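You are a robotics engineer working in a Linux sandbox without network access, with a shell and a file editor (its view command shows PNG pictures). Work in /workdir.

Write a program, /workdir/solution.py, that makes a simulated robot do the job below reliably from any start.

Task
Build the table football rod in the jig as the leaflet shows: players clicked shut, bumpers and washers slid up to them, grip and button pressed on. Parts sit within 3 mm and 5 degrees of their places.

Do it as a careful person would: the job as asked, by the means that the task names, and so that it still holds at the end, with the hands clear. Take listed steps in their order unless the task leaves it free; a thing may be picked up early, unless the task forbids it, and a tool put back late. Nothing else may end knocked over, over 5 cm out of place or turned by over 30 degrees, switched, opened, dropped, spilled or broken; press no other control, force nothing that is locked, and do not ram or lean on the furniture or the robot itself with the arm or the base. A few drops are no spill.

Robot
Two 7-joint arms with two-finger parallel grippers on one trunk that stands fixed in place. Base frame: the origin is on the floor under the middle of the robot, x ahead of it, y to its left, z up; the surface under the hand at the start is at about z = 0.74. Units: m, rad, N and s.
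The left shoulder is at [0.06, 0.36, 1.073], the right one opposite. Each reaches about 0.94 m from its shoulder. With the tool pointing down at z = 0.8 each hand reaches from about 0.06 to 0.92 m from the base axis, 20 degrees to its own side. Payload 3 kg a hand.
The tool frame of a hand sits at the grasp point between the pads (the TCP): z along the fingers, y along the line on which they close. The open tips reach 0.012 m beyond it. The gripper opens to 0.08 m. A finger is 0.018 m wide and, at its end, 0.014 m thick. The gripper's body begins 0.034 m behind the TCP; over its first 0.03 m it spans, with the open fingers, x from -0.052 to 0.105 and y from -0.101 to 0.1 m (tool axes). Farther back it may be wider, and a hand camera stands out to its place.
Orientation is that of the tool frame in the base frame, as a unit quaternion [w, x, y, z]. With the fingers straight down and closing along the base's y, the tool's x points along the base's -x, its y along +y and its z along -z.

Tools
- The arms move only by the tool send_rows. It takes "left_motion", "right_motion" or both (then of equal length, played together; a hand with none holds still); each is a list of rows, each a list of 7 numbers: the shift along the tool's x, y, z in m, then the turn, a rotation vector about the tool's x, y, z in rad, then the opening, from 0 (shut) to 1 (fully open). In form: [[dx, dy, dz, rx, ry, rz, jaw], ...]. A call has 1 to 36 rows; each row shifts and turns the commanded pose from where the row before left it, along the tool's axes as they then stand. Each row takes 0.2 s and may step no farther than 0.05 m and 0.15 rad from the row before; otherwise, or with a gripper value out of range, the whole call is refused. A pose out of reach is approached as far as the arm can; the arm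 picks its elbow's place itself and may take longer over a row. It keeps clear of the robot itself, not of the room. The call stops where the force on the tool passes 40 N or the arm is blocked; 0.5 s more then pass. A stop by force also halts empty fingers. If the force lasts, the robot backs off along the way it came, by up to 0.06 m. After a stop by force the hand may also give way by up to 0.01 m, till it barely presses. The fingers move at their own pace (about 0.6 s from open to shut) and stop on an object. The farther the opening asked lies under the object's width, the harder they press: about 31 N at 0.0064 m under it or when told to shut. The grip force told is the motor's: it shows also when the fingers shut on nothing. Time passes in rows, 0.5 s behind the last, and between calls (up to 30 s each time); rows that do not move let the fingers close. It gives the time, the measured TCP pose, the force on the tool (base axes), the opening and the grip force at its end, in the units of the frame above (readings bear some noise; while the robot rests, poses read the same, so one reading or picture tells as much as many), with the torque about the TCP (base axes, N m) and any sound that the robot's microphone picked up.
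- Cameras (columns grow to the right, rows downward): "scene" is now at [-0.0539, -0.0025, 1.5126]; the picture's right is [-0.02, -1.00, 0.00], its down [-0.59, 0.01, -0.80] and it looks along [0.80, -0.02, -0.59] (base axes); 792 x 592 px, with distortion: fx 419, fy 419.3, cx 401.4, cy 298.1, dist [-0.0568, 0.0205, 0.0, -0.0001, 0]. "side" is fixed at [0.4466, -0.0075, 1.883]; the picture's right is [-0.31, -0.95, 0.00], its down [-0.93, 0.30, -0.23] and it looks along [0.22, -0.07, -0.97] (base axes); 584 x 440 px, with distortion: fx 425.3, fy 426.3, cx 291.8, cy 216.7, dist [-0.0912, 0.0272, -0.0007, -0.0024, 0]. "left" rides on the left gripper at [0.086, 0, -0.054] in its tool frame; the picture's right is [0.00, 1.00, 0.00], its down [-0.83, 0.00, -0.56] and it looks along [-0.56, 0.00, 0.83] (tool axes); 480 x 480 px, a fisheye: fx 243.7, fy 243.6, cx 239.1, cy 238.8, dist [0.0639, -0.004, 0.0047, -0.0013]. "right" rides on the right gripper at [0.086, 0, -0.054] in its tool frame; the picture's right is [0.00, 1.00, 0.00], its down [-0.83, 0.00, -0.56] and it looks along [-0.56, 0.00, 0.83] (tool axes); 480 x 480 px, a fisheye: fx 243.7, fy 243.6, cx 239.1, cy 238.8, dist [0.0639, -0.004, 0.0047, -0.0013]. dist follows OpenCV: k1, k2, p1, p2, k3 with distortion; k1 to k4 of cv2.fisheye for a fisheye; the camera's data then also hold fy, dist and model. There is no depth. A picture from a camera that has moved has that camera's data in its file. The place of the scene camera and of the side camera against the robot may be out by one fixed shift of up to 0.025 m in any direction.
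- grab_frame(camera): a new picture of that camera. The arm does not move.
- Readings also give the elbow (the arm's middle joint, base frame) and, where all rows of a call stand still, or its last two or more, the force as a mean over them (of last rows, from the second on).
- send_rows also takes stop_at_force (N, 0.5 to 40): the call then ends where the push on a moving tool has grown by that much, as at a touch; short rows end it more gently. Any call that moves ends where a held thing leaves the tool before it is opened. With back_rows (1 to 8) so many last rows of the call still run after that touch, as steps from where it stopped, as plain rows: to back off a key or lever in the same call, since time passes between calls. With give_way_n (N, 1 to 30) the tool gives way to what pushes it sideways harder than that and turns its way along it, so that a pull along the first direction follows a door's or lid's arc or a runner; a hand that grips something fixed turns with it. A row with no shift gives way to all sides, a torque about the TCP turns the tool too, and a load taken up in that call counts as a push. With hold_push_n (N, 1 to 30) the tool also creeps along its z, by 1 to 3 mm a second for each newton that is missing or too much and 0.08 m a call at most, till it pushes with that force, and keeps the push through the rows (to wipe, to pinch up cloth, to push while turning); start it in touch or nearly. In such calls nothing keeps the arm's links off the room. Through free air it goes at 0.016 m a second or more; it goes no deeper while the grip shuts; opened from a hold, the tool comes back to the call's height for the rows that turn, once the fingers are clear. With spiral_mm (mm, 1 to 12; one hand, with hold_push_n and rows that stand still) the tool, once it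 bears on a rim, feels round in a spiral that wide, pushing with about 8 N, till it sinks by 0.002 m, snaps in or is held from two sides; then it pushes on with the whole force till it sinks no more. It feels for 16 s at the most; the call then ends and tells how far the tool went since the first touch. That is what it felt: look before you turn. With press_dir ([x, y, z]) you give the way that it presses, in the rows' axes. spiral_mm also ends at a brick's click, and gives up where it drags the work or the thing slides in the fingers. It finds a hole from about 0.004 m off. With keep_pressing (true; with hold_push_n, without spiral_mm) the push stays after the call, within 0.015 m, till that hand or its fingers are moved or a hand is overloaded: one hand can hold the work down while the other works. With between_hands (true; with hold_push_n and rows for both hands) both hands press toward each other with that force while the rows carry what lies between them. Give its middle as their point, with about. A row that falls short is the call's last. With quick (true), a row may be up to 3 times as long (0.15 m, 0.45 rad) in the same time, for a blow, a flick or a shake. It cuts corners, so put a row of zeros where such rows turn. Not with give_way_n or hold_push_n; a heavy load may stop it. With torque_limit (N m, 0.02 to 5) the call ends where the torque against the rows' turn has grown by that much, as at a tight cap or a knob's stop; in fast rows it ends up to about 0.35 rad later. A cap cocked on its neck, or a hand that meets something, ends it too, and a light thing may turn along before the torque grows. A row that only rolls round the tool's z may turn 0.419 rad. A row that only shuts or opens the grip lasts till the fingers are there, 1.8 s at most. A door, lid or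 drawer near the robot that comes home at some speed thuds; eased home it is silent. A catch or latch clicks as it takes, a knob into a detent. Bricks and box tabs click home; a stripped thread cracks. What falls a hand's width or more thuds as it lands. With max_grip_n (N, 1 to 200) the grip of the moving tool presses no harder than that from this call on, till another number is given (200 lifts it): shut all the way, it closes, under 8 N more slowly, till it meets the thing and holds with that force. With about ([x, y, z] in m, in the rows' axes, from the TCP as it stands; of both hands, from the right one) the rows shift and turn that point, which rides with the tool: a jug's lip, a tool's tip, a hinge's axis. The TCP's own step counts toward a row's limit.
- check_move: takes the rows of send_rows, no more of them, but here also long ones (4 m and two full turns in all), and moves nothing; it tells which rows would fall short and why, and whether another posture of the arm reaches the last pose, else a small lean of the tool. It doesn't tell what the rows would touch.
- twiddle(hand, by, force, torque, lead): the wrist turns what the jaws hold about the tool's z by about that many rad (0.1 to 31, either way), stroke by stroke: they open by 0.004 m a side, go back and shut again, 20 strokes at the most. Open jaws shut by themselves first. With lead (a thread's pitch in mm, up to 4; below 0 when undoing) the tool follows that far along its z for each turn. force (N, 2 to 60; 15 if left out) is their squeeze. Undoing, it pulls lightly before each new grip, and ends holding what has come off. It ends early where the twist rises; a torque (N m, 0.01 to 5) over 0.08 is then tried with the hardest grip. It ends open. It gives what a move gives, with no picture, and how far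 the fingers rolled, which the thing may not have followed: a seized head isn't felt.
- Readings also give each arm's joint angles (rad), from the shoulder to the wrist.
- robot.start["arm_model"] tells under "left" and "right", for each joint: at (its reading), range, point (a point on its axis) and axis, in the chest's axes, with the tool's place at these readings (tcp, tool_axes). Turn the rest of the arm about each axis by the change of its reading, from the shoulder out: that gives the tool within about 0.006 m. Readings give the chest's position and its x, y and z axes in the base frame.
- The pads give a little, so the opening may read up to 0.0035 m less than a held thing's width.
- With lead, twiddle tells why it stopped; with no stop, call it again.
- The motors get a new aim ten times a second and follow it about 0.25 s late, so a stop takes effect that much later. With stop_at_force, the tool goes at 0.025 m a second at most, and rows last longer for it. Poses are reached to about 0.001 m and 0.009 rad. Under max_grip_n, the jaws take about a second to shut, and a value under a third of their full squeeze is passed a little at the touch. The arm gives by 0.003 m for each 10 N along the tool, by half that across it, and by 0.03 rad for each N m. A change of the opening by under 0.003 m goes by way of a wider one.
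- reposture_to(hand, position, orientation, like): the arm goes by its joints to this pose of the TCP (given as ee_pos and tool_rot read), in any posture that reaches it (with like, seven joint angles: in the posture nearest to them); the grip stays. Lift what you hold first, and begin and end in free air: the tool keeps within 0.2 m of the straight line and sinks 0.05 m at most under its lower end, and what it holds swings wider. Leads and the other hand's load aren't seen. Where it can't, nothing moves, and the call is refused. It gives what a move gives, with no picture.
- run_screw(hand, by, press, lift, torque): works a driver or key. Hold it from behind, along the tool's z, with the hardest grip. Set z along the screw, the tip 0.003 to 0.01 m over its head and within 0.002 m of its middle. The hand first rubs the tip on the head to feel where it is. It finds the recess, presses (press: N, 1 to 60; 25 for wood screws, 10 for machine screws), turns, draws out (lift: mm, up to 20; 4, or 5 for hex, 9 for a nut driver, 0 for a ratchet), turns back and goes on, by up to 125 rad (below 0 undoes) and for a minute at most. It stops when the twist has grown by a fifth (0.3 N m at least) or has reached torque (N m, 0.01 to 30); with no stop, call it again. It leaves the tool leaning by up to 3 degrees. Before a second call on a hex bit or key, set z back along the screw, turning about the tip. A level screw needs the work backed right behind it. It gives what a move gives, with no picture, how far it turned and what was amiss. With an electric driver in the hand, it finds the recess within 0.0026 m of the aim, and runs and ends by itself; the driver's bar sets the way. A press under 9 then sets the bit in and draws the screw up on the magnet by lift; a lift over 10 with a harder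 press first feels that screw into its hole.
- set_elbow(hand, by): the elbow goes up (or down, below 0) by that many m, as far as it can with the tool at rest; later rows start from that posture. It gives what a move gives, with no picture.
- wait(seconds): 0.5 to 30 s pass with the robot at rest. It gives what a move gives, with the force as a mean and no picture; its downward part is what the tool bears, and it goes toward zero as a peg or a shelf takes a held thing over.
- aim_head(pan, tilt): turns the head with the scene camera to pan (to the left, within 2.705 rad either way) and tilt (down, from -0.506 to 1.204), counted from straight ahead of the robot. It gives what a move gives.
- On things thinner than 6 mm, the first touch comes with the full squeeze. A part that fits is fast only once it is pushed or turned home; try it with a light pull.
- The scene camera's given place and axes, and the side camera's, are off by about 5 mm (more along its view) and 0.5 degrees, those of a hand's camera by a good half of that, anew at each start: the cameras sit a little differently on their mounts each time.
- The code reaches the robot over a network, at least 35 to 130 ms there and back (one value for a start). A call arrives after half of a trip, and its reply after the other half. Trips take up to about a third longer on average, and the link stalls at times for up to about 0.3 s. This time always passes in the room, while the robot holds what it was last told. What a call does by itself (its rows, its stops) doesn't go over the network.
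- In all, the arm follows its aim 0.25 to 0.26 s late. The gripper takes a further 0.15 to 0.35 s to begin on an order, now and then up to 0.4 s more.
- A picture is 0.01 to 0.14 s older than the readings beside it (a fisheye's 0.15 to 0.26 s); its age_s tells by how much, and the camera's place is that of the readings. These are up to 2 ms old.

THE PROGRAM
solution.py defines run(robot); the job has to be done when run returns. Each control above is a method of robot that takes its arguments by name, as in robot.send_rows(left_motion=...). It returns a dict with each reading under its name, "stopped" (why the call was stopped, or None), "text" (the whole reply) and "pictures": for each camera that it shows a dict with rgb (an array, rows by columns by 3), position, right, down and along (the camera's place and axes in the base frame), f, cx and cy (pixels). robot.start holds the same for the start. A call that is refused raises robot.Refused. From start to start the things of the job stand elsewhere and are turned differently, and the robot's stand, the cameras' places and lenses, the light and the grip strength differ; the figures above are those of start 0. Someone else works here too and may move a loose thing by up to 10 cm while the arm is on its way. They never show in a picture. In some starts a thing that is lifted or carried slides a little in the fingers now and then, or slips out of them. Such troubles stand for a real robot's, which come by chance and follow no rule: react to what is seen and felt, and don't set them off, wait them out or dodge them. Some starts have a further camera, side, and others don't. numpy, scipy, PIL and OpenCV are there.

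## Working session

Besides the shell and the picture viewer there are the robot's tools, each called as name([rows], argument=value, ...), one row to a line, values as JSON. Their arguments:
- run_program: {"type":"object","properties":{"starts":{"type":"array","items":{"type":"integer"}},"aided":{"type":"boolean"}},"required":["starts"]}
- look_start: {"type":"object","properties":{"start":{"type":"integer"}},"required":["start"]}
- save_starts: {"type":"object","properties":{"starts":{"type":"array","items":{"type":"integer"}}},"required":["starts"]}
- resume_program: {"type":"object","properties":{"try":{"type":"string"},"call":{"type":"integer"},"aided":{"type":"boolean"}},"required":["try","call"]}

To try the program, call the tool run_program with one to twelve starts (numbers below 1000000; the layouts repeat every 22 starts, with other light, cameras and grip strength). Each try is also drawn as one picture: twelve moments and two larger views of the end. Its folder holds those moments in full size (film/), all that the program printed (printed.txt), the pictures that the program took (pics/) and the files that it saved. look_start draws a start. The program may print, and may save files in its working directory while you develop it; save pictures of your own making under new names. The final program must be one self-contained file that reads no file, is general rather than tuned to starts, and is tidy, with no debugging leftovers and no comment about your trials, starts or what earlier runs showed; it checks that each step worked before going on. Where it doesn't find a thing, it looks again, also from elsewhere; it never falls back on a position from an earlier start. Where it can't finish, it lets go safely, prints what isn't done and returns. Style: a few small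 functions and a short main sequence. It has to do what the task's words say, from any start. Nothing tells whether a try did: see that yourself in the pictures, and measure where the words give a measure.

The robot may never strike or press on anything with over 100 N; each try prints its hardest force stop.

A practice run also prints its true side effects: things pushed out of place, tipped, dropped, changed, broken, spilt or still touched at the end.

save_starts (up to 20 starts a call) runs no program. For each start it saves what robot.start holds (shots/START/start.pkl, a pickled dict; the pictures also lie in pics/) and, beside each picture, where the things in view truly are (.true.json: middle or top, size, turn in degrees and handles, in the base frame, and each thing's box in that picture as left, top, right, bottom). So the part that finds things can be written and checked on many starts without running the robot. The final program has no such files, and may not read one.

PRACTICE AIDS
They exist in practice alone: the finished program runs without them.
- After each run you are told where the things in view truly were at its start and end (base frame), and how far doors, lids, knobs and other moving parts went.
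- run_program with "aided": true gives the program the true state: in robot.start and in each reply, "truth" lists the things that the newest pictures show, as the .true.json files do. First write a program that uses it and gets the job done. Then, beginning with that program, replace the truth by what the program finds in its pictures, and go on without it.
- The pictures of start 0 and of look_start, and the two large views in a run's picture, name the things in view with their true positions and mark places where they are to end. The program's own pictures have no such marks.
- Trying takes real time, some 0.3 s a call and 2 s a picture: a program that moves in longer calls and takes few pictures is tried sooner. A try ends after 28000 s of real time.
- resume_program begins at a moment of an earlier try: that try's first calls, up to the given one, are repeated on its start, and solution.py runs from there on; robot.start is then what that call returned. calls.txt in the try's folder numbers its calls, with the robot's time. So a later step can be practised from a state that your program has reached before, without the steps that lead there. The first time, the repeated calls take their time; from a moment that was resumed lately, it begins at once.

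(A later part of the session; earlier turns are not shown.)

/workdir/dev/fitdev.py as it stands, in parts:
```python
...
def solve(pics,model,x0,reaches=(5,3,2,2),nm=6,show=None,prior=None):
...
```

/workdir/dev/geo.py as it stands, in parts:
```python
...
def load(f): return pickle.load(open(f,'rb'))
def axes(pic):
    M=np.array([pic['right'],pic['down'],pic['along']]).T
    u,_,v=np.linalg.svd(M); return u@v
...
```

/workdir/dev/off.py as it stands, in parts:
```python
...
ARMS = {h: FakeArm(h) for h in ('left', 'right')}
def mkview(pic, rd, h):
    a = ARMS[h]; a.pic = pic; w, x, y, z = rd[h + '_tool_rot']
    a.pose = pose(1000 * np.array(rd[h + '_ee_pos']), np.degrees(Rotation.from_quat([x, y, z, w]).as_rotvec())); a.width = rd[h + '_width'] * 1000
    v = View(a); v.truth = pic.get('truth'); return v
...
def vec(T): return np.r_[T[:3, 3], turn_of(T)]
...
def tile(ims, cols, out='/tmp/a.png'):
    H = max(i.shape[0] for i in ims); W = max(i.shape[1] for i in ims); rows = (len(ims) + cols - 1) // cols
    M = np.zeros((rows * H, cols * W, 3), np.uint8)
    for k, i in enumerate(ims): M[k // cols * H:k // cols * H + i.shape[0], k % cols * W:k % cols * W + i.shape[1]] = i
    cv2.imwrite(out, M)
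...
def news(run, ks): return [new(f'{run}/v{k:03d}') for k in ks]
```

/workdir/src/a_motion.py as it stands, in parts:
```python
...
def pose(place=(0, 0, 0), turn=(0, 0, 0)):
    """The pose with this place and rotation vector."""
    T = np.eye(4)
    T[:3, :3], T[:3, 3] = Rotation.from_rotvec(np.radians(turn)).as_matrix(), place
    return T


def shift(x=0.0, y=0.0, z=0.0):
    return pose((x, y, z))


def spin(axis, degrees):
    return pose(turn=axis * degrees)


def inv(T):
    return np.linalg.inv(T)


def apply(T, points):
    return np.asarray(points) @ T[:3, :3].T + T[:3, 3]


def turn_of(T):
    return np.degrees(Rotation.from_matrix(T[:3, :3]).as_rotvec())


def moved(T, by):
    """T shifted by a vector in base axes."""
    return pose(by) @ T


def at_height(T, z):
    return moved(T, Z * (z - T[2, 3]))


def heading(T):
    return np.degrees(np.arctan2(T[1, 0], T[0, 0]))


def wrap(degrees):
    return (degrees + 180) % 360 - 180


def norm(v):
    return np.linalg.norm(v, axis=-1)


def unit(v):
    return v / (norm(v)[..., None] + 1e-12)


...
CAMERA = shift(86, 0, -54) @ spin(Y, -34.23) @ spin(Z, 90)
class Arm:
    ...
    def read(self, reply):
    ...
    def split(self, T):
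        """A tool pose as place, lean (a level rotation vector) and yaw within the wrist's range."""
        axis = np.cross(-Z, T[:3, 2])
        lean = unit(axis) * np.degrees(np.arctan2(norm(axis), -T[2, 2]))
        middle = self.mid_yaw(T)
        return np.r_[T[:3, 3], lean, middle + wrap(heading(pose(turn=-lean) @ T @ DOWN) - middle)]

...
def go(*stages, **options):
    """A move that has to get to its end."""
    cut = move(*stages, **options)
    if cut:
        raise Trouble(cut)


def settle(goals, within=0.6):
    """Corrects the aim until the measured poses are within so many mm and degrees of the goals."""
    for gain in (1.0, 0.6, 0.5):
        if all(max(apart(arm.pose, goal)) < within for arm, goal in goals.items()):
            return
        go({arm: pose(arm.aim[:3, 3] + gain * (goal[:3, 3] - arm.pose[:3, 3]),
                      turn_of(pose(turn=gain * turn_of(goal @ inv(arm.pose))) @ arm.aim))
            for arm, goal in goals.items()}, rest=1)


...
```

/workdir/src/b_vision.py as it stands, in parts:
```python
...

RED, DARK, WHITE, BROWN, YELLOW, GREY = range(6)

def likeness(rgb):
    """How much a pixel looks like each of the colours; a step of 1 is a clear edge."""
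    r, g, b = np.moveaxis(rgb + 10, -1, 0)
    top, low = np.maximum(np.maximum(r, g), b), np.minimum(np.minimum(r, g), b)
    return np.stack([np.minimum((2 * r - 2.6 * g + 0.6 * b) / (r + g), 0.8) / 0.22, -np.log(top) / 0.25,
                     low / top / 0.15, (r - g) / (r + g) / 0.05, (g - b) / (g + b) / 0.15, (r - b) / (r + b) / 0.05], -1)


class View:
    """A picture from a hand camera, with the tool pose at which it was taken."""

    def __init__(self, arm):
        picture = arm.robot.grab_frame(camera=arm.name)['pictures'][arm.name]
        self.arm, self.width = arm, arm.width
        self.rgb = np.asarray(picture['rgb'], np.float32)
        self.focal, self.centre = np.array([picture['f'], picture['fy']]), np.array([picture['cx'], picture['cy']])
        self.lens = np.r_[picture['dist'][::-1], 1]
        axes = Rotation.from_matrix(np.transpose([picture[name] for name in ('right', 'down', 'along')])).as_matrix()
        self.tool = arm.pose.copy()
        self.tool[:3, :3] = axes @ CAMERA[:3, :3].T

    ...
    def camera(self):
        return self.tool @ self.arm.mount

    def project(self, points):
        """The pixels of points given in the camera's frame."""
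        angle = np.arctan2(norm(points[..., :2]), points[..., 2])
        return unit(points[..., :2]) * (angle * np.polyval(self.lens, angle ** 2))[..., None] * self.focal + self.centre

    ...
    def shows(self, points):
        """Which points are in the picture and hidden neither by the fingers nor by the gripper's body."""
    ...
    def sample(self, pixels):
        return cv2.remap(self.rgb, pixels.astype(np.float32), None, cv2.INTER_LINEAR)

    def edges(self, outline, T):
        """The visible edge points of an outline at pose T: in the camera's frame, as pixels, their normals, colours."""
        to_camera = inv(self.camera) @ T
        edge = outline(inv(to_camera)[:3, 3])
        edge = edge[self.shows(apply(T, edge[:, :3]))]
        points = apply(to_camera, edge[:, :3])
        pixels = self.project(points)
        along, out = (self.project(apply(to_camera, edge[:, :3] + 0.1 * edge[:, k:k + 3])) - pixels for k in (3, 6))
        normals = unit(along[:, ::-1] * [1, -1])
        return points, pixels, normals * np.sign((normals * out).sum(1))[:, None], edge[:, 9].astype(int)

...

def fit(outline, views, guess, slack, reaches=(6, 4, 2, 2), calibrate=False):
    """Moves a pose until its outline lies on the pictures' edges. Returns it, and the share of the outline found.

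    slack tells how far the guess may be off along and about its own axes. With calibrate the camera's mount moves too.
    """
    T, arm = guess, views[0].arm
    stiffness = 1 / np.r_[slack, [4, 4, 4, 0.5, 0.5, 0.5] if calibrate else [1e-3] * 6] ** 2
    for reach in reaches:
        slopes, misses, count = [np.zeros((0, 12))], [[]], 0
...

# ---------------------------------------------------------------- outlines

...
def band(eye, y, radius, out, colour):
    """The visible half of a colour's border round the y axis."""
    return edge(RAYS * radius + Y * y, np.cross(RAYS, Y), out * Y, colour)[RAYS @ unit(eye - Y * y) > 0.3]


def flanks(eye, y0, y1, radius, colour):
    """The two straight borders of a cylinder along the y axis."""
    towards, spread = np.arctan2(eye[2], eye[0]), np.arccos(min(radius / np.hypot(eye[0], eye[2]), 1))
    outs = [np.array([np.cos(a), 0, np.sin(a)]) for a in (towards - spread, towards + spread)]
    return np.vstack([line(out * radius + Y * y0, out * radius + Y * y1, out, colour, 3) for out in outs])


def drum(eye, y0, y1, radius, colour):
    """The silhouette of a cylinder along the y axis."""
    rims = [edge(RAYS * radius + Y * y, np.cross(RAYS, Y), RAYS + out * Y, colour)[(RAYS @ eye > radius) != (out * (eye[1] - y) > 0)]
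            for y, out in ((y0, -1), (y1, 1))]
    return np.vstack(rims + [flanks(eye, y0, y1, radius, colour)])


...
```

View /tmp/a.png

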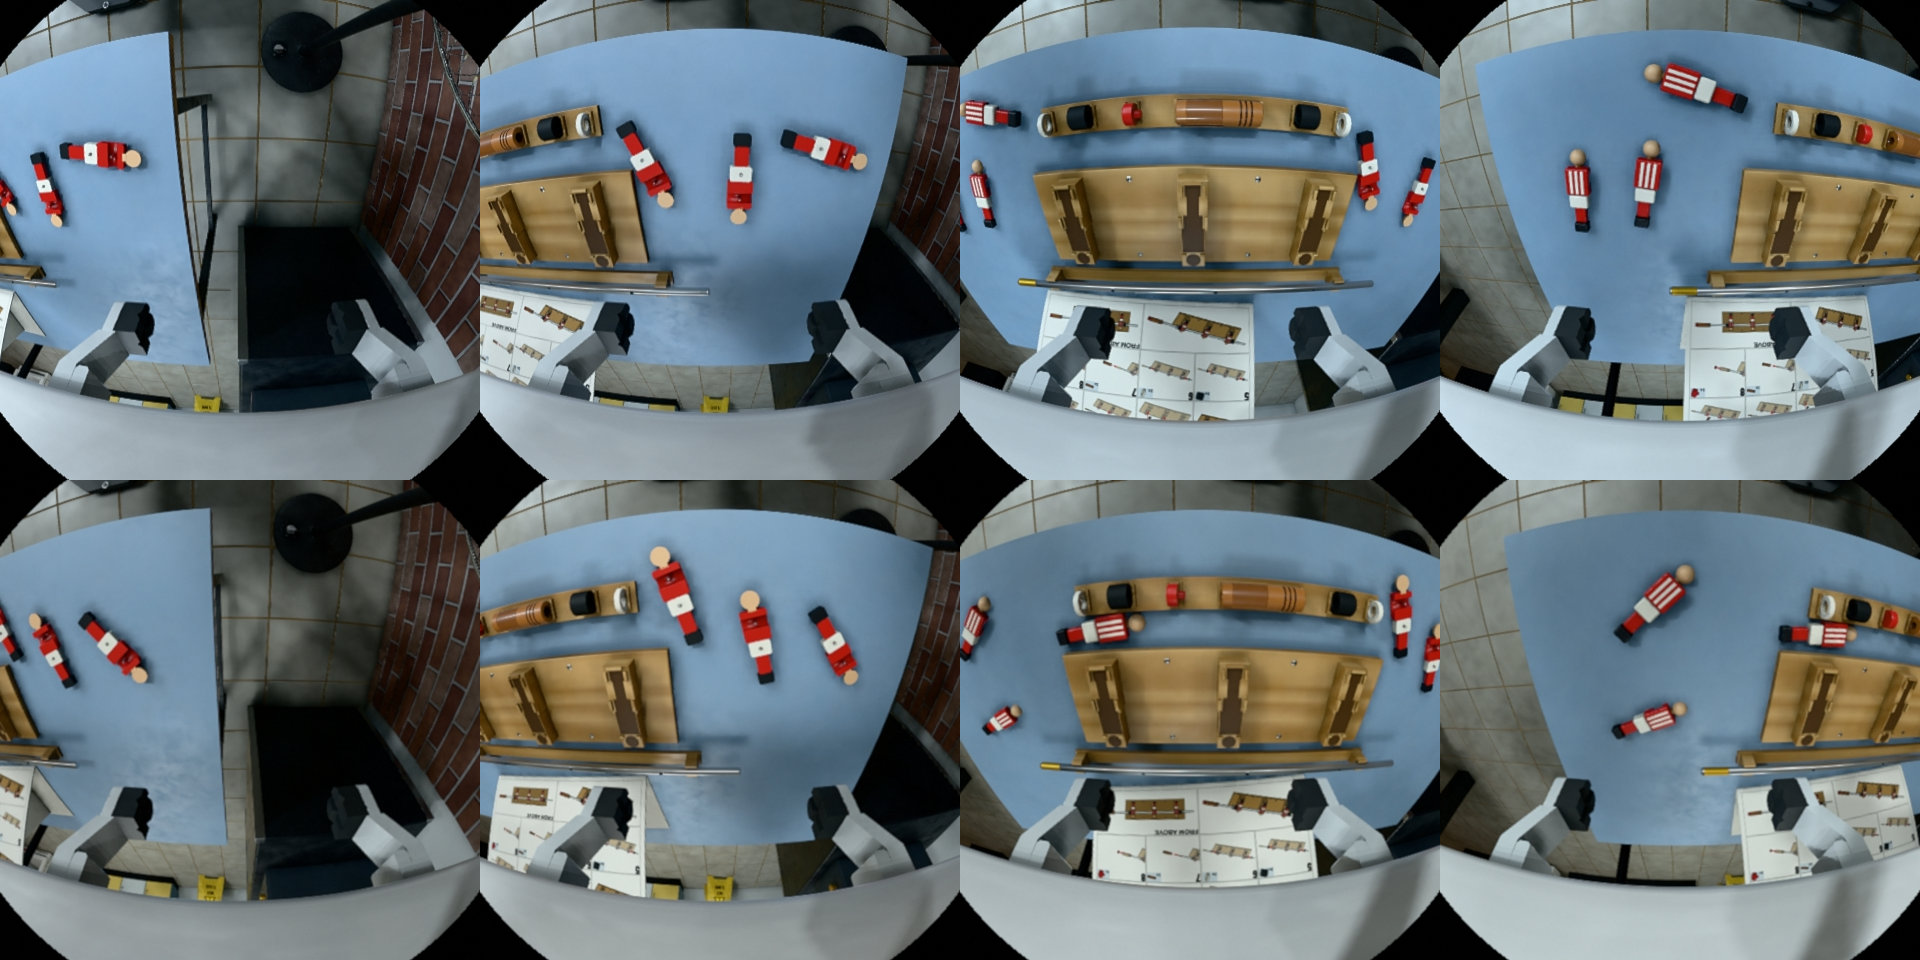

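```bash
cd /workdir/dev; cat >> off.py <<'EOF'
def truth_of(views):
    out = {}
    for v in views:
        for t in v.truth or []: out[(t['name'], tuple(np.round(t['centre'], 2)))] = t
    return list(out.values())
def shell_pose(t):
    return at_height(shift(*np.array(t['centre']) * 1000) @ spin(Z, t['yaw'] + 90) @ shift(22.5), 746.8)
def shot(n):
    import json
    s = pickle.load(open(f'/workdir/shots/{n}/start.pkl', 'rb')); vs = []
    for h in 'right', 'left':
        p = s['pictures'][h]; v = mkview(p, s, h); v.name = f'shot{n}{h}'
        v.truth = [t for f in glob.glob(f'/workdir/shots/{n}/pics/*.true.json') for t in json.load(open(f))['things']]; vs.append(v)
    return vs
EOF
cat > t2.py <<'EOF'
exec(open('/workdir/dev/off.py').read())
sets=[news(f'014_start{s}',range(4)) for s in (3,7,8,9,12,21)]+[shot(n) for n in range(24)]
print(truth_of(sets[0])[0], {t['name'] for t in truth_of(sets[0])})
S={}
def add(name,vs,p):
    p=np.array([p],float); c=[v for v in vs if v.shows(p)[0]]
    if not c: return
    v=min(c,key=lambda v:norm(v.camera[:3,3]-p[0]))
    if norm(v.camera[:3,3]-p[0])>420: return
    rgb=cv2.blur(v.rgb,(2,2)); uv=v.project(apply(inv(v.camera),p))[0]
    med=np.median(v.rgb[60:300,60:420].max(2))
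    S.setdefault(name,[]).append(np.r_[v.sample(uv[None,None])[0,0],med])
for vs in sets:
    for t in truth_of(vs):
        c=np.array(t['centre'])*1000; n=t['name']
        if 'pegged' in n or 'striped' in n:
            T=shell_pose(t); z=6
            for nm,u,w in ('foot',-78,0),('leg',-56,0),('shorts',-34,7),('torso'+n[:3],-15,0),('head',29,0): add(nm,vs,apply(T,[u,w,z]))
        elif 'rod' in n:
            add('yellow',vs,c+[0,-310,3]); add('steel',vs,c+[0,310,3])
            for y in -85,85: add('wood',vs,[770,c[1]+y,752]); add('table',vs,[560,c[1]+y,740])
            for y in -170,0,170: add('figure',vs,[800,c[1]+y,780])
        elif 'nylon' in n: add('washer',vs,c+[0,0,13])
        elif 'rubber' in n: add('bumper',vs,c+[0,0,8])
        elif 'button' in n: add('button',vs,c+[0,-4,10])
        else: add(n,vs,c+[0,-10,8])
for k,a in S.items():
    a=np.array(a); r,g,b=(a[:,:3]+10).T
    f=np.c_[(r-g)/(r+g),(g-b)/(g+b),a[:,:3].max(1),a[:,:3].max(1)/a[:,3]]
    print(f'{k:12s}',len(a),*[np.percentile(f[:,i],[3,50,97]) for i in range(4)])
EOF
python3 t2.py
```

```text
{'name': 'steel rod', 'centre': [0.905, -0.13, 0.777], 'size': [0.014, 0.014, 0.67], 'yaw': 90.0, 'tilt': 90, 'foot_top_z': [0.77, 0.784]} {'end button', 'pegged player shell', 'rubber bumper', 'leaflet', 'striped player shell', 'floor fan vanes', 'steel rod', 'nylon washer', 'wooden grip'}
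yellow       6 [0.04 0.07 0.1 ] [0.28 0.44 0.68] [120.76 149.91 217.74] [0.74 0.97 1.11]
steel        7 [-0.08 -0.05 -0.02] [-0.05 -0.03 -0.01] [ 87.28 129.43 147.12] [0.57 0.79 1.16]
wood         13 [0.06 0.09 0.11] [0.15 0.19 0.24] [149.77 169.38 215.58] [1.  1.1 1.2]
table        34 [-0.14 -0.13 -0.11] [-0.12 -0.11 -0.07] [166.92 205.94 254.62] [1.23 1.37 1.66]
figure       24 [0.05 0.09 0.15] [0.02 0.1  0.25] [56.25 69.94 98.45] [0.37 0.46 0.53]
foot         71 [-0.23 -0.14 -0.02] [-0.15 -0.1  -0.03] [21.25 37.21 69.47] [0.15 0.25 0.45]
leg          71 [0.4  0.66 0.72] [-0.06  0.04  0.23] [131.66 174.25 216.82] [0.87 1.12 1.74]
shorts       70 [-0.04 -0.03 -0.  ] [-0.02 -0.    0.03] [182.26 220.43 255.  ] [1.09 1.43 2.13]
torsopeg     44 [0.42 0.64 0.71] [-0.05  0.03  0.21] [133.74 175.49 212.73] [0.94 1.13 1.89]
head         69 [0.02 0.06 0.09] [0.   0.09 0.14] [152.49 198.   254.09] [0.97 1.27 2.24]
bumper       41 [-0.24 -0.15 -0.09] [-0.13 -0.09 -0.02] [25.43 40.28 57.97] [0.19 0.28 0.37]
washer       48 [-0.06 -0.03  0.01] [-0.05 -0.01  0.03] [153.58 217.5  255.  ] [1.02 1.5  1.77]
torsostr     26 [0.01 0.07 0.29] [-0.02  0.    0.03] [130.21 203.79 255.  ] [0.86 1.3  1.78]
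wooden grip  14 [0.14 0.18 0.21] [0.1  0.22 0.33] [113.28 135.05 169.73] [0.75 0.84 1.  ]
button       11 [0.57 0.63 0.68] [-0.04  0.02  0.13] [148.85 173.18 235.79] [1.11 1.24 1.4 ]
```

```bash
cd /workdir; python3 - <<'EOF'
import re
a=open('src/a_motion.py').read()
a=a.replace('''def moved(T, by):
    """T shifted by a vector in base axes."""
    return pose(by) @ T
''','''def moved(T, by, turn=(0, 0, 0)):
    """T shifted and turned about its own origin, both in base axes."""
    return pose(T[:3, 3] + by, turn) @ pose(-T[:3, 3]) @ T
''')
a=a.replace('''        go({arm: pose(arm.aim[:3, 3] + gain * (goal[:3, 3] - arm.pose[:3, 3]),
                      turn_of(pose(turn=gain * turn_of(goal @ inv(arm.pose))) @ arm.aim))
            for arm, goal in goals.items()}, rest=1)''','''        go({arm: moved(arm.aim, gain * (goal[:3, 3] - arm.pose[:3, 3]), gain * turn_of(goal @ inv(arm.pose)))
            for arm, goal in goals.items()}, rest=1)''')
open('src/a_motion.py','w').write(a)
b=open('src/b_vision.py').read()
b=b.replace('YELLOW, GREY = range(6)','YELLOW, STEEL = range(6)')
b=b.replace('''low / top / 0.15, (r - g) / (r + g) / 0.05, (g - b) / (g + b) / 0.15, (r - b) / (r + b) / 0.05], -1)''','''low / top / 0.2 + np.log(top) / 0.4, (r - g) / (r + g) / 0.05, (g - b) / (g + b) / 0.15,
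                     -np.log(b) / 0.15], -1)''')
i=b.index('def fit('); j=b.index('# ---------------------------------------------------------------- outlines')
b=b[:i]+'''def fit(outline, views, guess, slack, reaches=(6, 4, 2, 2), axes=np.eye(3), calibrate=False):
    """Moves a pose until its outline lies on the pictures' edges. Returns it, and the share of the outline found.

    slack tells how far the guess may be off along and about the axes. With calibrate the camera's mount moves too.
    """
    T, arm = guess, views[0].arm
    stiffness = 1 / np.r_[slack, [4, 4, 4, 0.5, 0.5, 0.5] if calibrate else [1e-3] * 6] ** 2
    for reach in reaches:
        slopes, misses, count = [np.zeros((0, 12))], [[]], 0
        for view in views:
            points, pixels, normals, colours = view.edges(outline, T)
            if len(points):
                miss, found = view.misses(pixels, normals, colours, reach)
                slope = ((view.project(points[:, None] + 0.01 * np.eye(3)) - pixels[:, None]) * normals[:, None]).sum(2) * 100
                along, levers = slope @ view.camera[:3, :3].T @ axes, (apply(view.camera, points) - T[:3, 3]) @ axes
                slopes.append(np.c_[along, np.radians(np.cross(levers, along)), -slope, np.radians(np.cross(slope, points))][found])
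                misses.append(miss[found])
                count += len(points)
        slopes, misses, step, remount = np.vstack(slopes), np.concatenate(misses), np.zeros(12), inv(CAMERA) @ arm.mount
        strayed = np.r_[(T - guess)[:3, 3] @ axes, turn_of(T @ inv(guess)) @ axes, calibrate * np.r_[remount[:3, 3], turn_of(remount)]]
        for scale in reach * np.array([0.6, 0.4, 0.25, 0.18, 0.18]):
            weighted = slopes.T / (scale ** 2 + (misses - slopes @ step) ** 2) / 4
            step = np.linalg.solve(weighted @ slopes + np.diag(stiffness), weighted @ misses - stiffness * strayed)
        T = moved(T, axes @ step[:3], axes @ step[3:6])
        if calibrate:
            arm.mount = arm.mount @ pose(step[6:9], step[9:])
    return T, np.sum(abs(misses - slopes @ step) < 1) / max(count, 15)


'''+b[j:]
b=b.rstrip()+'''


def bumper_outline(eye):
    return drum(eye, -11.8, 11.8, 14.85, DARK)


def washer_outline(eye):
    return drum(eye, -2.95, 2.95, 14.95, WHITE)


def grip_outline(eye):
    """The grip, with its rings and its bore towards +y."""
    rings = [band(eye, y + out, 14.4, out, DARK) for y in (24.1, 30, 35.9) for out in (-1, 1)]
    return np.vstack([drum(eye, -47.7, 47.7, 14.4, BROWN)] + rings)


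def button_outline(eye):
    """The button's head, with the stem towards +y."""
    return drum(eye, -5.75, 5.75, 13.1, RED)


def rod_outline(eye):
    """The rod, from its middle hole, with the yellow end towards -y."""
    return np.vstack([flanks(eye, -364, -326, 6.8, YELLOW), band(eye, -365.35, 6.8, -1, YELLOW), band(eye, -324.85, 6.8, 1, YELLOW),
                      flanks(eye, -320, 296, 6.9, STEEL)[::3]])


'''
open('src/b_vision.py','w').write(b)
EOF
cd dev; cat > t3.py <<'EOF'
exec(open('/workdir/dev/off.py').read())
import time
GRID = np.stack(np.meshgrid(np.arange(440, 980, 2), np.arange(-800, 800, 2), indexing='ij'), -1)
def top_view(views, z):
    points = np.dstack([GRID, np.full(GRID.shape[:2], z)])
    rgb, nearest = np.zeros(points.shape, np.float32), np.full(GRID.shape[:2], np.inf)
    for view in views:
        distance = np.where(view.shows(points), norm(points - view.camera[:3, 3]), np.inf)
        rgb[distance < nearest] = view.sample(view.project(apply(inv(view.camera), points)))[distance < nearest]
        nearest = np.minimum(nearest, distance)
    return rgb
ims=[]
for s in 7,21,9:
    vs=news(f'014_start{s}',range(4)); t=time.time(); rgb=top_view(vs,752); print(time.time()-t)
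    r,g,b=np.moveaxis(rgb+10,-1,0); a=(r-g)/(r+g); c=(g-b)/(g+b); v=rgb.max(2); v=v/np.median(v[(a<-.08)&(c<-.06)])
    L=np.zeros(rgb.shape,np.uint8)
    for m,col in ((a<-.075)&(c<-.045)&(v>.45),(90,60,0)),((a>0.0)&(c>.05),(90,140,160)),(v<.45,(128,0,128)),(a>.35,(0,0,255)),((a>-.075)&(a<.03)&(abs(c)<.05)&(v>.75),(255,255,255)),((a>.135)&(a<.3)&(c>.08)&(v>.45),(0,128,0)),((c>.32)&(a<.135),(0,255,255)): L[m]=col
    ims+=[rgb[::-1,::-1,::-1].astype(np.uint8),L[::-1,::-1]]
tile(ims,2)
EOF
python3 t3.py
```

```text
0.3305785655975342
0.32076573371887207
0.3203270435333252
```

View /tmp/a.png

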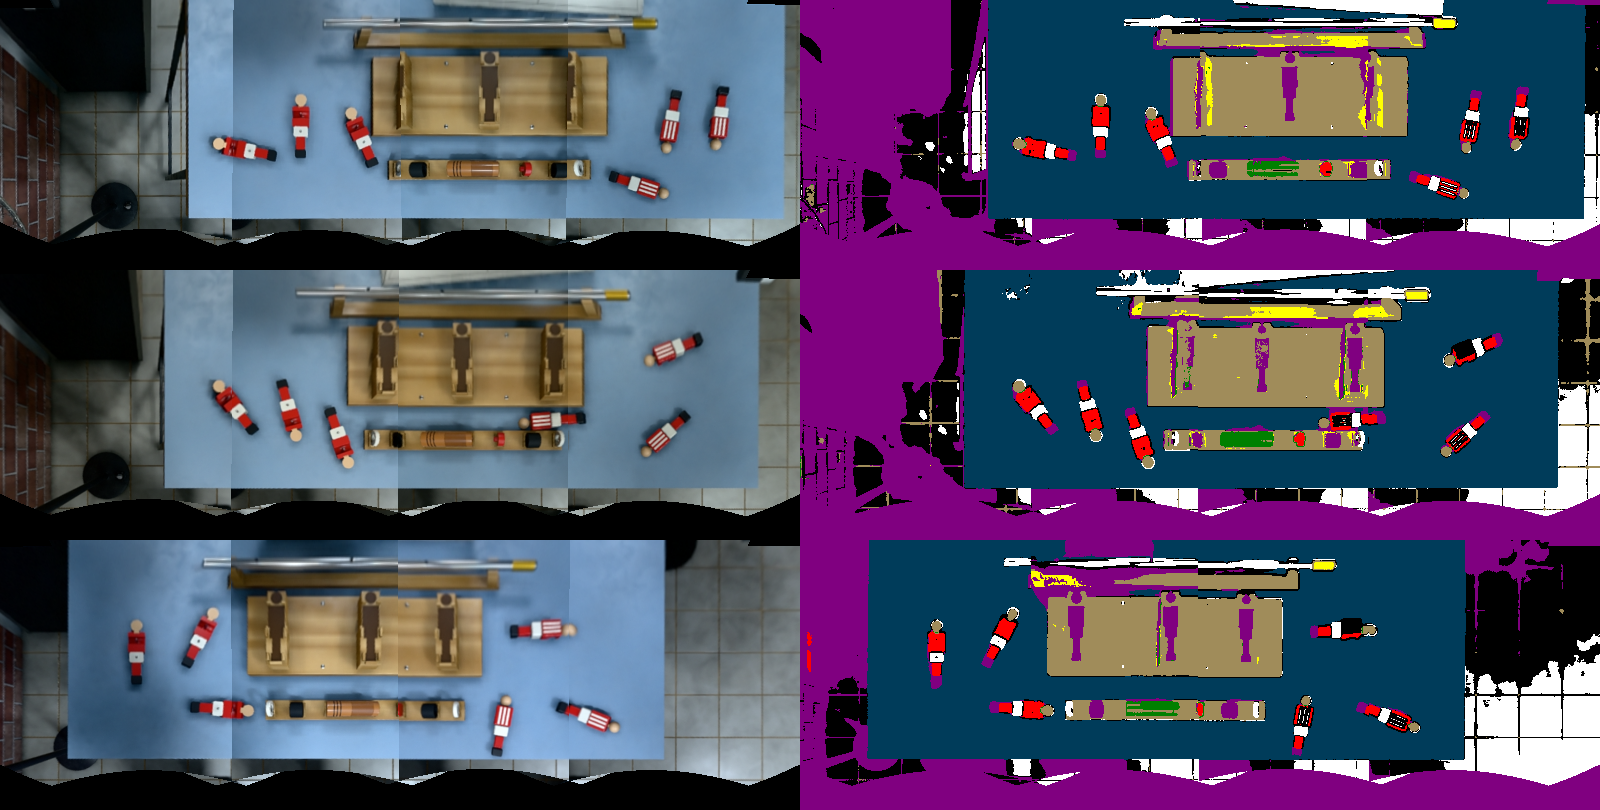

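```bash
cd /workdir; python3 - <<'EOF'
b=open('src/b_vision.py').read()
b=b.replace('''class View:''','''def shades(rgb, light):
    """How surely each pixel has each of the colours, from 0 to 1. The last is the table's blue instead of steel."""
    r, g, b = np.moveaxis(rgb + 10, -1, 0)
    redder, greener, bright = (r - g) / (r + g), (g - b) / (g + b), rgb.max(-1) / light
    lit = (bright - 0.4) / 0.2
    return np.clip([(redder - 0.2) / 0.2, 1 - lit, np.minimum((0.1 - np.hypot(redder + 0.02, greener)) / 0.04, lit - 0.7),
                    np.minimum((0.08 - abs(redder - 0.2)) / 0.04, greener / 0.1), np.minimum(greener / 0.1 - 2.5, (0.2 - redder) / 0.05),
                    np.minimum(-(redder + greener) / 0.05 - 2, lit + 0.5)], 0, 1)


class View:''')
b=b.replace('''YELLOW, STEEL = range(6)''','''YELLOW, STEEL = range(6)
BLUE = STEEL''')
b=b.replace('''        self.focal, self.centre =''','''        self.light = np.percentile(self.rgb.max(2), 75)
        self.focal, self.centre =''')
b=b.replace('''    def edges(self, outline, T):''','''    def shades_at(self, points):
        """The shades at a two-dimensional array of points; none where they are hidden."""
        return shades(self.sample(self.project(apply(inv(self.camera), points))), self.light) * self.shows(points)

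    def edges(self, outline, T):''')
open('src/b_vision.py','w').write(b)
EOF
cat > src/c_search.py <<'EOF'
# ---------------------------------------------------------------- the kit

class Kind:
    """A sort of part. marks are (x, y, z, colour, weight); stances are its likely poses over the table."""

    def __init__(self, name, outline, marks, low, high, stances, least):
        self.name, self.outline, self.marks, self.stances, self.least = name, outline, np.array(marks, float), stances, least
        self.low, self.high = np.array(low, float), np.array(high, float)

    def score(self, seen):
        """The weighted share of the marks that have their colours; seen gives the shade at each mark."""
        weights = self.marks[:, 4]
        return sum(weight * shade for weight, shade in zip(weights, seen)) / weights.clip(0).sum()

    def resembles(self, view, T):
        return self.score(view.shades_at(apply(T, self.marks[None, :, :3]))[self.marks[:, 3].astype(int), 0, range(len(self.marks))])


def lying(*heights):
    return [shift(z=z) for z in heights]


def flat(*heights):
    return [shift(z=z) @ spin(X, 90) for z in heights]


def ring_marks(colour, radius, half):
    body = [(x, y, z, colour, 1) for x, z in ((-radius, 0), (0, radius), (radius, 0)) for y in (-half, half)]
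    return body + [(x, 0, 0, colour, -1.5) for x in (-22, 22)]


BODY = [(-78, 0, 6, DARK, 2), (-62, 0, 3, RED, 1), (-50, 0, 3, RED, 1), (-34, -8, 6, WHITE, 1), (-34, 8, 6, WHITE, 1), (29, 0, 5, DARK, -1)]
CHEST = [(x, y, 6.4) for x in (-16, 11) for y in (-8, 0, 8)]
SHELL = (-86, -17, -6.5), (40, 17, 6.5), lying(6.5, 18.5, 46.5), 0.6
PEGGED = Kind('pegged shell', pegged_outline, BODY + [(*p, RED, 0.7) for p in CHEST], *SHELL)
STRIPED = Kind('striped shell', striped_outline, BODY + [(*p, RED, -0.5) for p in CHEST], *SHELL)
BUMPER = Kind('bumper', bumper_outline, ring_marks(DARK, 10, 7), (-15, -12, -15), (15, 12, 15), lying(22, 15) + flat(12, 24), 0.55)
WASHER = Kind('washer', washer_outline, ring_marks(WHITE, 11, 1), (-15, -3, -15), (15, 3, 15), lying(22, 15) + flat(3, 15), 0.5)
GRIP = Kind('grip', grip_outline, ring_marks(BROWN, 8, 42) + ring_marks(BROWN, 8, 12), (-14.5, -48, -14.5), (14.5, 48, 14.5),
            lying(22, 14.5), 0.45)
BUTTON = Kind('button', button_outline, ring_marks(RED, 9, 3), (-13, -6, -13), (13, 14, 13), lying(21, 13) + flat(6, 18), 0.5)
ROD = Kind('rod', rod_outline, [(0, y, 0, YELLOW, 1) for y in (-360, -350, -340, -330)] + [(x, -345, 0, YELLOW, -1) for x in (-14, 14)]
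           + [(0, y, 0, BLUE, -0.3) for y in range(-315, -200, 20)], (-7, -370, -7), (7, 300, 7), lying(37, 53), 0.4)
JIG = Kind('jig', jig_outline, [(x, y + side, -13, DARK, weight) for y in (-170, 0, 170) for x, side, weight in
                                ((-70, 0, 1), (-10, -9, 1), (-10, 9, 1), (29, 0, 1), (-60, -14, -1), (-60, 14, -1), (-85, 0, -1))],
           (-100, -235, -53), (52, 235, -41), lying(53), 0.4)


# ---------------------------------------------------------------- finding things

CELL = 2
GRID = np.moveaxis(np.mgrid[-170:370:CELL, -360:360:CELL, 0:1], 0, -1)[:, :, 0]


def guesses(kind, view, stance, count=10):
    """The poses at which the colours in one picture suit a kind best."""
    marks = apply(stance, kind.marks[:, :3])
    middle = marks.mean(0)
    points = GRID + np.r_[view.camera[:2, 3], middle[2]]
    seen = [cv2.blur(shade, (2, 2)) for shade in view.shades_at(points).astype(np.float32)]
    turns = np.arange(0, 360, np.clip(400 / norm(marks - middle).max(), 2, 20).round())
    steps = np.round([apply(spin(Z, turn), marks - middle)[:, :2] / CELL for turn in turns]).astype(int)
    scores = np.array([kind.score(np.roll(seen[int(c)], -s, (0, 1)) for c, s in zip(kind.marks[:, 3], step)) for step in steps])
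    for _ in range(count):
        k, i, j = np.unravel_index(scores.argmax(), scores.shape)
        if scores[k, i, j] < 0.45:
            return
        yield pose(points[i, j], Z * turns[k]) @ pose(-middle) @ stance
        scores[abs(wrap(turns - turns[k])) < 35, max(i - 6, 0):i + 7, max(j - 6, 0):j + 7] = 0


def inside(kind, T, points, margin=0.0):
    local = apply(inv(T), points)
    return ((local > kind.low - margin) & (local < kind.high + margin)).all(-1)


def search(kind, views, table, count, known=()):
    """The poses of up to so many parts of a kind, apart from the known parts (kind, pose)."""
    found = []
    for stance in kind.stances:
        fits = []
        for view in views:
            for guess in guesses(kind, view, shift(z=table) @ stance):
                T, share = fit(kind.outline, [view], guess, [5, 5, 1, 1, 1, 10], (5, 4, 3, 2, 2))
                looks = kind.resembles(view, T)
                if share > kind.least and looks > 0.5:
                    fits.append((share + looks - norm(view.camera[:3, 3] - apply(T, kind.marks[0, :3])) / 1000, T))
        for _, T in sorted(fits, key=lambda f: -f[0]):
            if len(found) < count and not any(inside(k, P, T[:3, 3], 8) for k, P in [*known, *((kind, P) for P in found)]):
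                found.append(T)
        if len(found) == count:
            break
    return found


EOF
cd dev; cat > t4.py <<'EOF'
exec(open('/workdir/dev/off.py').read())
import time
def cal(s):
    for a in ARMS.values(): a.mount=CAMERA
    vs=news(f'014_start{s}',range(14)); t=time.time()
    J=search(JIG,vs[:4],740,1); print(s,'jig',[vec(j) for j in J],round(time.time()-t,1))
    for sl in vs[4:9],vs[9:]:
        J1,q=fit(jig_outline,sl,J[0],[10,10,10,.02,.02,2],(12,9,6,4,3,2,2,2),calibrate=True); print('  ',vec(J1),round(q,2),vec(inv(CAMERA)@sl[0].arm.mount))
    return vs,J1
if __name__=='__main__':
  for s in map(int,sys.argv[1:]):
    vs,J=cal(s); known=[]; tr=truth_of(vs[:4])
    for kind,n in (PEGGED,3),(STRIPED,3),(GRIP,1),(BUMPER,2),(WASHER,2),(BUTTON,1),(ROD,1):
        t=time.time(); F=search(kind,vs[:4],J[2,3]-53,n,known); known+=[(kind,T) for T in F]; out=[]
        for T in F:
            c=apply(T,(kind.low+kind.high)/2); m=min([t for t in tr if kind.name.split()[0] in t['name']],key=lambda t:norm(np.array(t['centre'])*1000-c))
            out.append(f"{np.round(c-np.array(m['centre'])*1000,1)} {wrap(heading(T)-(m['yaw']+90 if 'shell' in kind.name else 0)):.0f}")
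        print('  ',kind.name,round(time.time()-t,1),*out)
EOF
python3 t4.py 3 7 21
```

```text
3 jig [array([ 810.8 , -129.48,  789.99,    0.3 ,    0.09,    0.05])] 2.5
   [ 812.04 -130.06  793.77    0.29    0.09   -0.63] 0.81 [ 1.59 -2.69 -4.03 -0.64 -0.55  0.39]
   [ 808.92 -130.06  792.56    0.29    0.09   -0.28] 0.8 [ 3.17 -0.5  -0.35  0.27 -0.15  0.15]
   pegged shell 1.0 [-0.5  0.1 -2.4] -0 [-0.1 -1.1 -3.5] -0 [-0.4 -1.5 -3.3] -1
   striped shell 1.1 [-1.1 -0.   0.2] -0 [ 0.3  0.7 -0.8] -0 [-3.6 -2.1  0.2] -1
   grip 0.7 [2.7 5.9 0.2] -1
   bumper 0.5 [-1.6 -1.2 -2. ] -1 [-110.2  439.    -1.4] 0
   washer 0.5 [157.4 122.1  -1.4] 60 [ 2.4  2.1 -1.4] 1
   button 0.5 [ 26.2 533.5  -0.6] 22
   rod 1.0 [ 64.7 -10.5  -0.5] -12
7 jig [array([ 809.18, -179.36,  794.46,   -0.03,    0.08,   -0.24])] 2.4
   [ 811.31 -179.77  792.96   -0.03    0.08   -0.33] 0.82 [-1.06 -0.85  1.68 -0.21 -0.1  -0.02]
   [ 810.73 -179.88  793.24   -0.02    0.08    0.17] 0.76 [-0.66  1.97  0.67  0.17  0.18  0.13]
   pegged shell 0.9 [-0.9 -0.8 -2.7] 0 [-1.6 -1.5 -2.5] 0 [-0.2 -0.7 -2.5] 0
   striped shell 1.0 [ 0.6 -0.3 -0.1] -0 [ 0.5 -1.6  0.2] -0 [ 0.4 -1.2  0.3] -1
   grip 0.9 [2.2 4.8 0.8] -1
   bumper 0.5 [ 1.2 -1.  -1.3] 2 [ 0.1 -2.3 -1.4] 0
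   washer 0.5 [ 34.8 289.2  -0.7] -5 [ 1.7 -0.2 -0.9] 0
   button 0.4 [ 29.4 319.4  -0. ] 28
   rod 0.9 [-0.3 -2.8  0.5] -0
21 jig [array([ 808.45, -128.95,  791.57,    0.23,   -0.17,    0.04])] 2.3
   [ 811.51 -130.4   794.13    0.22   -0.17   -0.57] 0.82 [ 0.33  2.84 -0.92 -0.05 -0.37  0.34]
   [ 809.68 -130.08  792.43    0.22   -0.16   -0.14] 0.77 [-0.22 -0.22  2.36  0.11  0.14  0.31]
   pegged shell 0.8 [ 0.5  0.  -3.2] 0 [ 0.3  0.3 -3.7] -0 [ 0.5  0.6 -3.5] 0
   striped shell 0.9 [ 0.8 -0.3 -0.2] -0 [ 2.4  0.2 -0.2] -0 [ 1.7 -2.3 -0.2] -0
   grip 0.8 [ 2.7 -0.5  1.3] -1
   bumper 0.4 [-0.2 -0.1 -2.2] -1 [-0.6  0.1 -2.2] -1
   washer 0.4 [40.  -7.3 -1.6] -3 [ 3.2  2.5 -1.8] 3
   button 0.4 [ 1.  -0.1 -0.8] -1
   rod 0.9 [ 4.4 -1.8 -0.9] 0
```

```bash
cd /workdir; python3 - <<'EOF'
c=open('src/c_search.py').read()
i=c.index('def search(')
c=c[:i]+'''def search(kind, views, table, count, known=()):
    """The poses of up to so many parts of a kind, apart from the known parts (kind, pose)."""
    found = []
    for stance in kind.stances:
        fits = []
        for view in views:
            for guess in guesses(kind, view, shift(z=table) @ stance):
                spot = apply(guess, kind.marks[:, :3].mean(0))
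                ray = spot + np.arange(-30, 31, 5)[:, None] * unit(view.camera[:3, 3] - spot)
                if not any(inside(k, P, ray, 1).any() for k, P in known):
                    T = fit(kind.outline, [view], guess, [5, 5, 0.1, 0.1, 0.1, 10], (5, 4, 3))[0]
                    near = [v for v in views if norm(v.camera[:3, 3] - spot) < 460 and v.shows(spot)] or [view]
                    T, share = fit(kind.outline, near, T, [4, 4, 3, 0.3, 0.3, 5], (4, 3, 2, 2))
                    looks = np.mean([kind.resembles(v, T) for v in near])
                    if DBG: print('     ', kind.name, view.name[-4:], vec(T), len(near), round(share, 2), round(looks, 2))
                    if share > kind.least and looks > 0.5:
                        fits.append((share + looks + 0.1 * len(near), T))
        for _, T in sorted(fits, key=lambda f: -f[0]):
            if len(found) < count and not any(inside(kind, P, T[:3, 3], 8) for P in found):
                found.append(T)
        if len(found) == count:
            break
    return found


'''
open('src/c_search.py','w').write(c)
EOF
cd dev; echo "DBG=False" >> off.py; sed -i 's/J1,q=fit(jig_outline,sl,J\[0\],/J1,q=fit(jig_outline,sl,pose(J[0][:3,3],Z*heading(J[0])),/' t4.py; python3 t4.py 3 7 21 & python3 t4.py 8 9 12 > /tmp/o2; wait; cat /tmp/o2
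```

```text
3 jig [array([ 808.83, -131.97,  793.96,    0.35,    0.08,   -0.05])] 2.8
   [ 810.52 -129.77  793.07    0.      0.01   -0.18] 0.79 [ 0.79 -2.12 -3.64 -0.45 -0.26  0.03]
   [ 810.7  -129.74  793.35    0.      0.01    0.28] 0.8 [ 2.23 -1.26 -0.75  0.01  0.22 -0.29]
   pegged shell 1.2 [-0.4 -0.4 -3.4] 1 [-0.2 -0.3 -2.4] -0 [ 0.3 -0.8 -2.2] 0
   striped shell 1.1 [-0.8  0.1 -0.3] -0 [-0.9 -0.2  0.2] 0 [-1.3 -0.6  0.8] -0
   grip 0.8 [1.9 4.9 2.1] -0
   bumper 0.6 [ 0.1 -0.2 -0.9] 0 [-0.5  0.2 -2.1] -1
   washer 0.9 [0.4 0.2 0.6] 1 [316.4 -92.3  -7. ] 0
   button 0.3 [ 0.1 -0.1 -0.7] -1
   rod 1.1 [62.  -8.8 -0.4] -12
7 jig [array([ 809.65, -179.54,  794.14,    0.09,    0.07,   -0.09])] 2.6
   [ 811.5  -179.81  793.06   -0.01   -0.     -0.41] 0.82 [-0.94 -0.94  1.69 -0.25 -0.14  0.03]
   [ 810.68 -179.89  793.2     0.      0.      0.17] 0.76 [-0.65  1.99  0.73  0.17  0.18  0.15]
   pegged shell 1.2 [-1.  -1.  -3.3] 0 [-0.2 -0.6 -3.7] 0 [ 0.7 -1.3 -3.3] -1
   striped shell 1.1 [ 0.9 -1.8 -0.7] -1 [ 0.7 -1.6 -0.4] -1 [ 0.5 -0.2 -4.1] -1
   grip 1.1 [2.3 4.7 1.3] -1
   bumper 0.6 [ 0.2 -0.4 -0.8] -0 [ 0.5 -0.9 -1.6] 1
   washer 2.1 [ 1.8 -0.6 -0.4] 2
   button 0.3 [ 1.6 -0.3 -1.7] 4
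   rod 1.1 [-0.3 -2.9  1. ] -0
21 jig [array([ 806.72, -130.58,  795.49,    0.03,    0.1 ,   -0.36])] 2.6
   [ 810.3  -130.14  793.47    0.      0.     -0.16] 0.81 [-0.38  3.39 -0.64  0.15 -0.1   0.03]
   [ 810.79 -129.88  792.96    0.      0.      0.19] 0.78 [-0.77 -0.55  2.04 -0.01  0.35  0.04]
   pegged shell 1.3 [ 0.8  0.1 -2. ] 0 [ 1.   0.9 -3.7] 0 [ 0.4  0.6 -3. ] 0
   striped shell 1.2 [0.4 0.1 0.1] 0 [ 0.6 -0.5 -0.5] 0 [ 1.2 -1.  -0.5] 0
   grip 1.1 [ 2.1 -0.4  0.3] -1
   bumper 0.6 [ 0.3  0.6 -1.3] -0 [ 0.2  0.2 -2. ] -0
   washer 2.1 [1.  0.3 0.6] 1
   button 0.3 [ 0.8 -0.2 -0.5] -0
   rod 1.2 [ 1.7 -1.  -1.5] 0
8 jig [array([ 811.1 , -127.15,  791.06,    0.13,   -0.12,   -0.17])] 2.7
   [ 810.59 -130.    791.79   -0.      0.     -0.08] 0.81 [-2.77 -1.45 -1.7  -0.   -0.01 -0.19]
   [ 810.84 -129.81  793.57    0.01   -0.      0.28] 0.79 [-3.    0.52  0.51 -0.05  0.01 -0.42]
   pegged shell 1.3 [ 0.5  1.4 -2.5] 0 [ 1.4 -0.1 -3.5] 0 [ 1.7  0.  -2.4] 0
   striped shell 1.2 [-0.1 -0.3 -1.8] -0 [-0.5  0.6 -2.2] -0 [-0.3 -0.1 -1.8] -0
   grip 1.0 [ 1.2 -0.9 -0.6] -0
   bumper 0.6 [-0.6 -0.1 -2.7] 0 [ 0.4  0.1 -1.3] -0
   washer 1.8 [ 0.2  0.  -1.3] 1
   button 0.3 [-0.2 -0.3 -1.6] -1
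   rod 1.0 [-2.4 -0.9 -0.8] 0
9 jig [array([808.26,  68.67, 794.93,  -0.22,   0.07,  -0.28])] 2.4
   [810.27  70.05 793.69   0.     0.    -0.08] 0.79 [-0.55  0.91  0.39 -0.27  0.07  0.  ]
   [810.93  70.09 793.63  -0.     0.01   0.32] 0.81 [-0.62 -2.21  1.73 -0.4   0.35 -0.23]
   pegged shell 1.2 [-0.3  0.2 -3.3] 0 [-0.6  0.1 -2.7] 0 [ 0.4 -0.7 -3. ] -0
   striped shell 1.3 [-0.6 -0.4  0.3] -0 [-0.5 -0.5  0.6] -0 [-0.4 -0.7  1.1] 0
   grip 1.0 [ 2.  -1.5  1. ] 1
   bumper 0.6 [ 1.  -0.7 -1.5] 0 [1.  0.3 0.1] 2
   washer 1.9 [ 0.6 -0.2 -1.2] -1
   button 0.3 [0.7 1.  2.1] 2
   rod 1.3 [ 0.  -1.5  0.2] 0
12 jig [array([ 811.12, -129.65,  790.33,    0.38,   -0.14,   -0.04])] 2.7
   [ 810.66 -130.03  793.35   -0.      0.     -0.2 ] 0.81 [ 0.1   0.94 -3.67  0.06 -0.3  -0.03]
   [ 809.94 -130.12  793.66    0.      0.     -0.08] 0.78 [-1.13  0.45 -6.4   0.11  0.3  -0.2 ]
   pegged shell 1.2 [ 0.8 -0.8 -3.2] 0 [ 0.3 -0.6 -2.6] -0 [ 0.8 -2.4 -3.1] -1
   striped shell 1.1 [-0.3  0.1  0.7] 0 [ 0.3 -0.5  1.6] -0 [ 0.6 -1.3 -0.9] -0
   grip 1.1 [ 1.4 -1.4  0.9] -1
   bumper 0.6 [ 0.1 -0.5 -1.6] -0 [-0.  -0.6 -1.3] -0
   washer 0.5 [ 0.9 -0.6 -0.1] 0 [335.9 -35.   -0. ] 58
   button 0.3 [ 0.5 -0.8 -0.2] 0
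   rod 1.2 [-0.  -1.6 -1.2] 0
```

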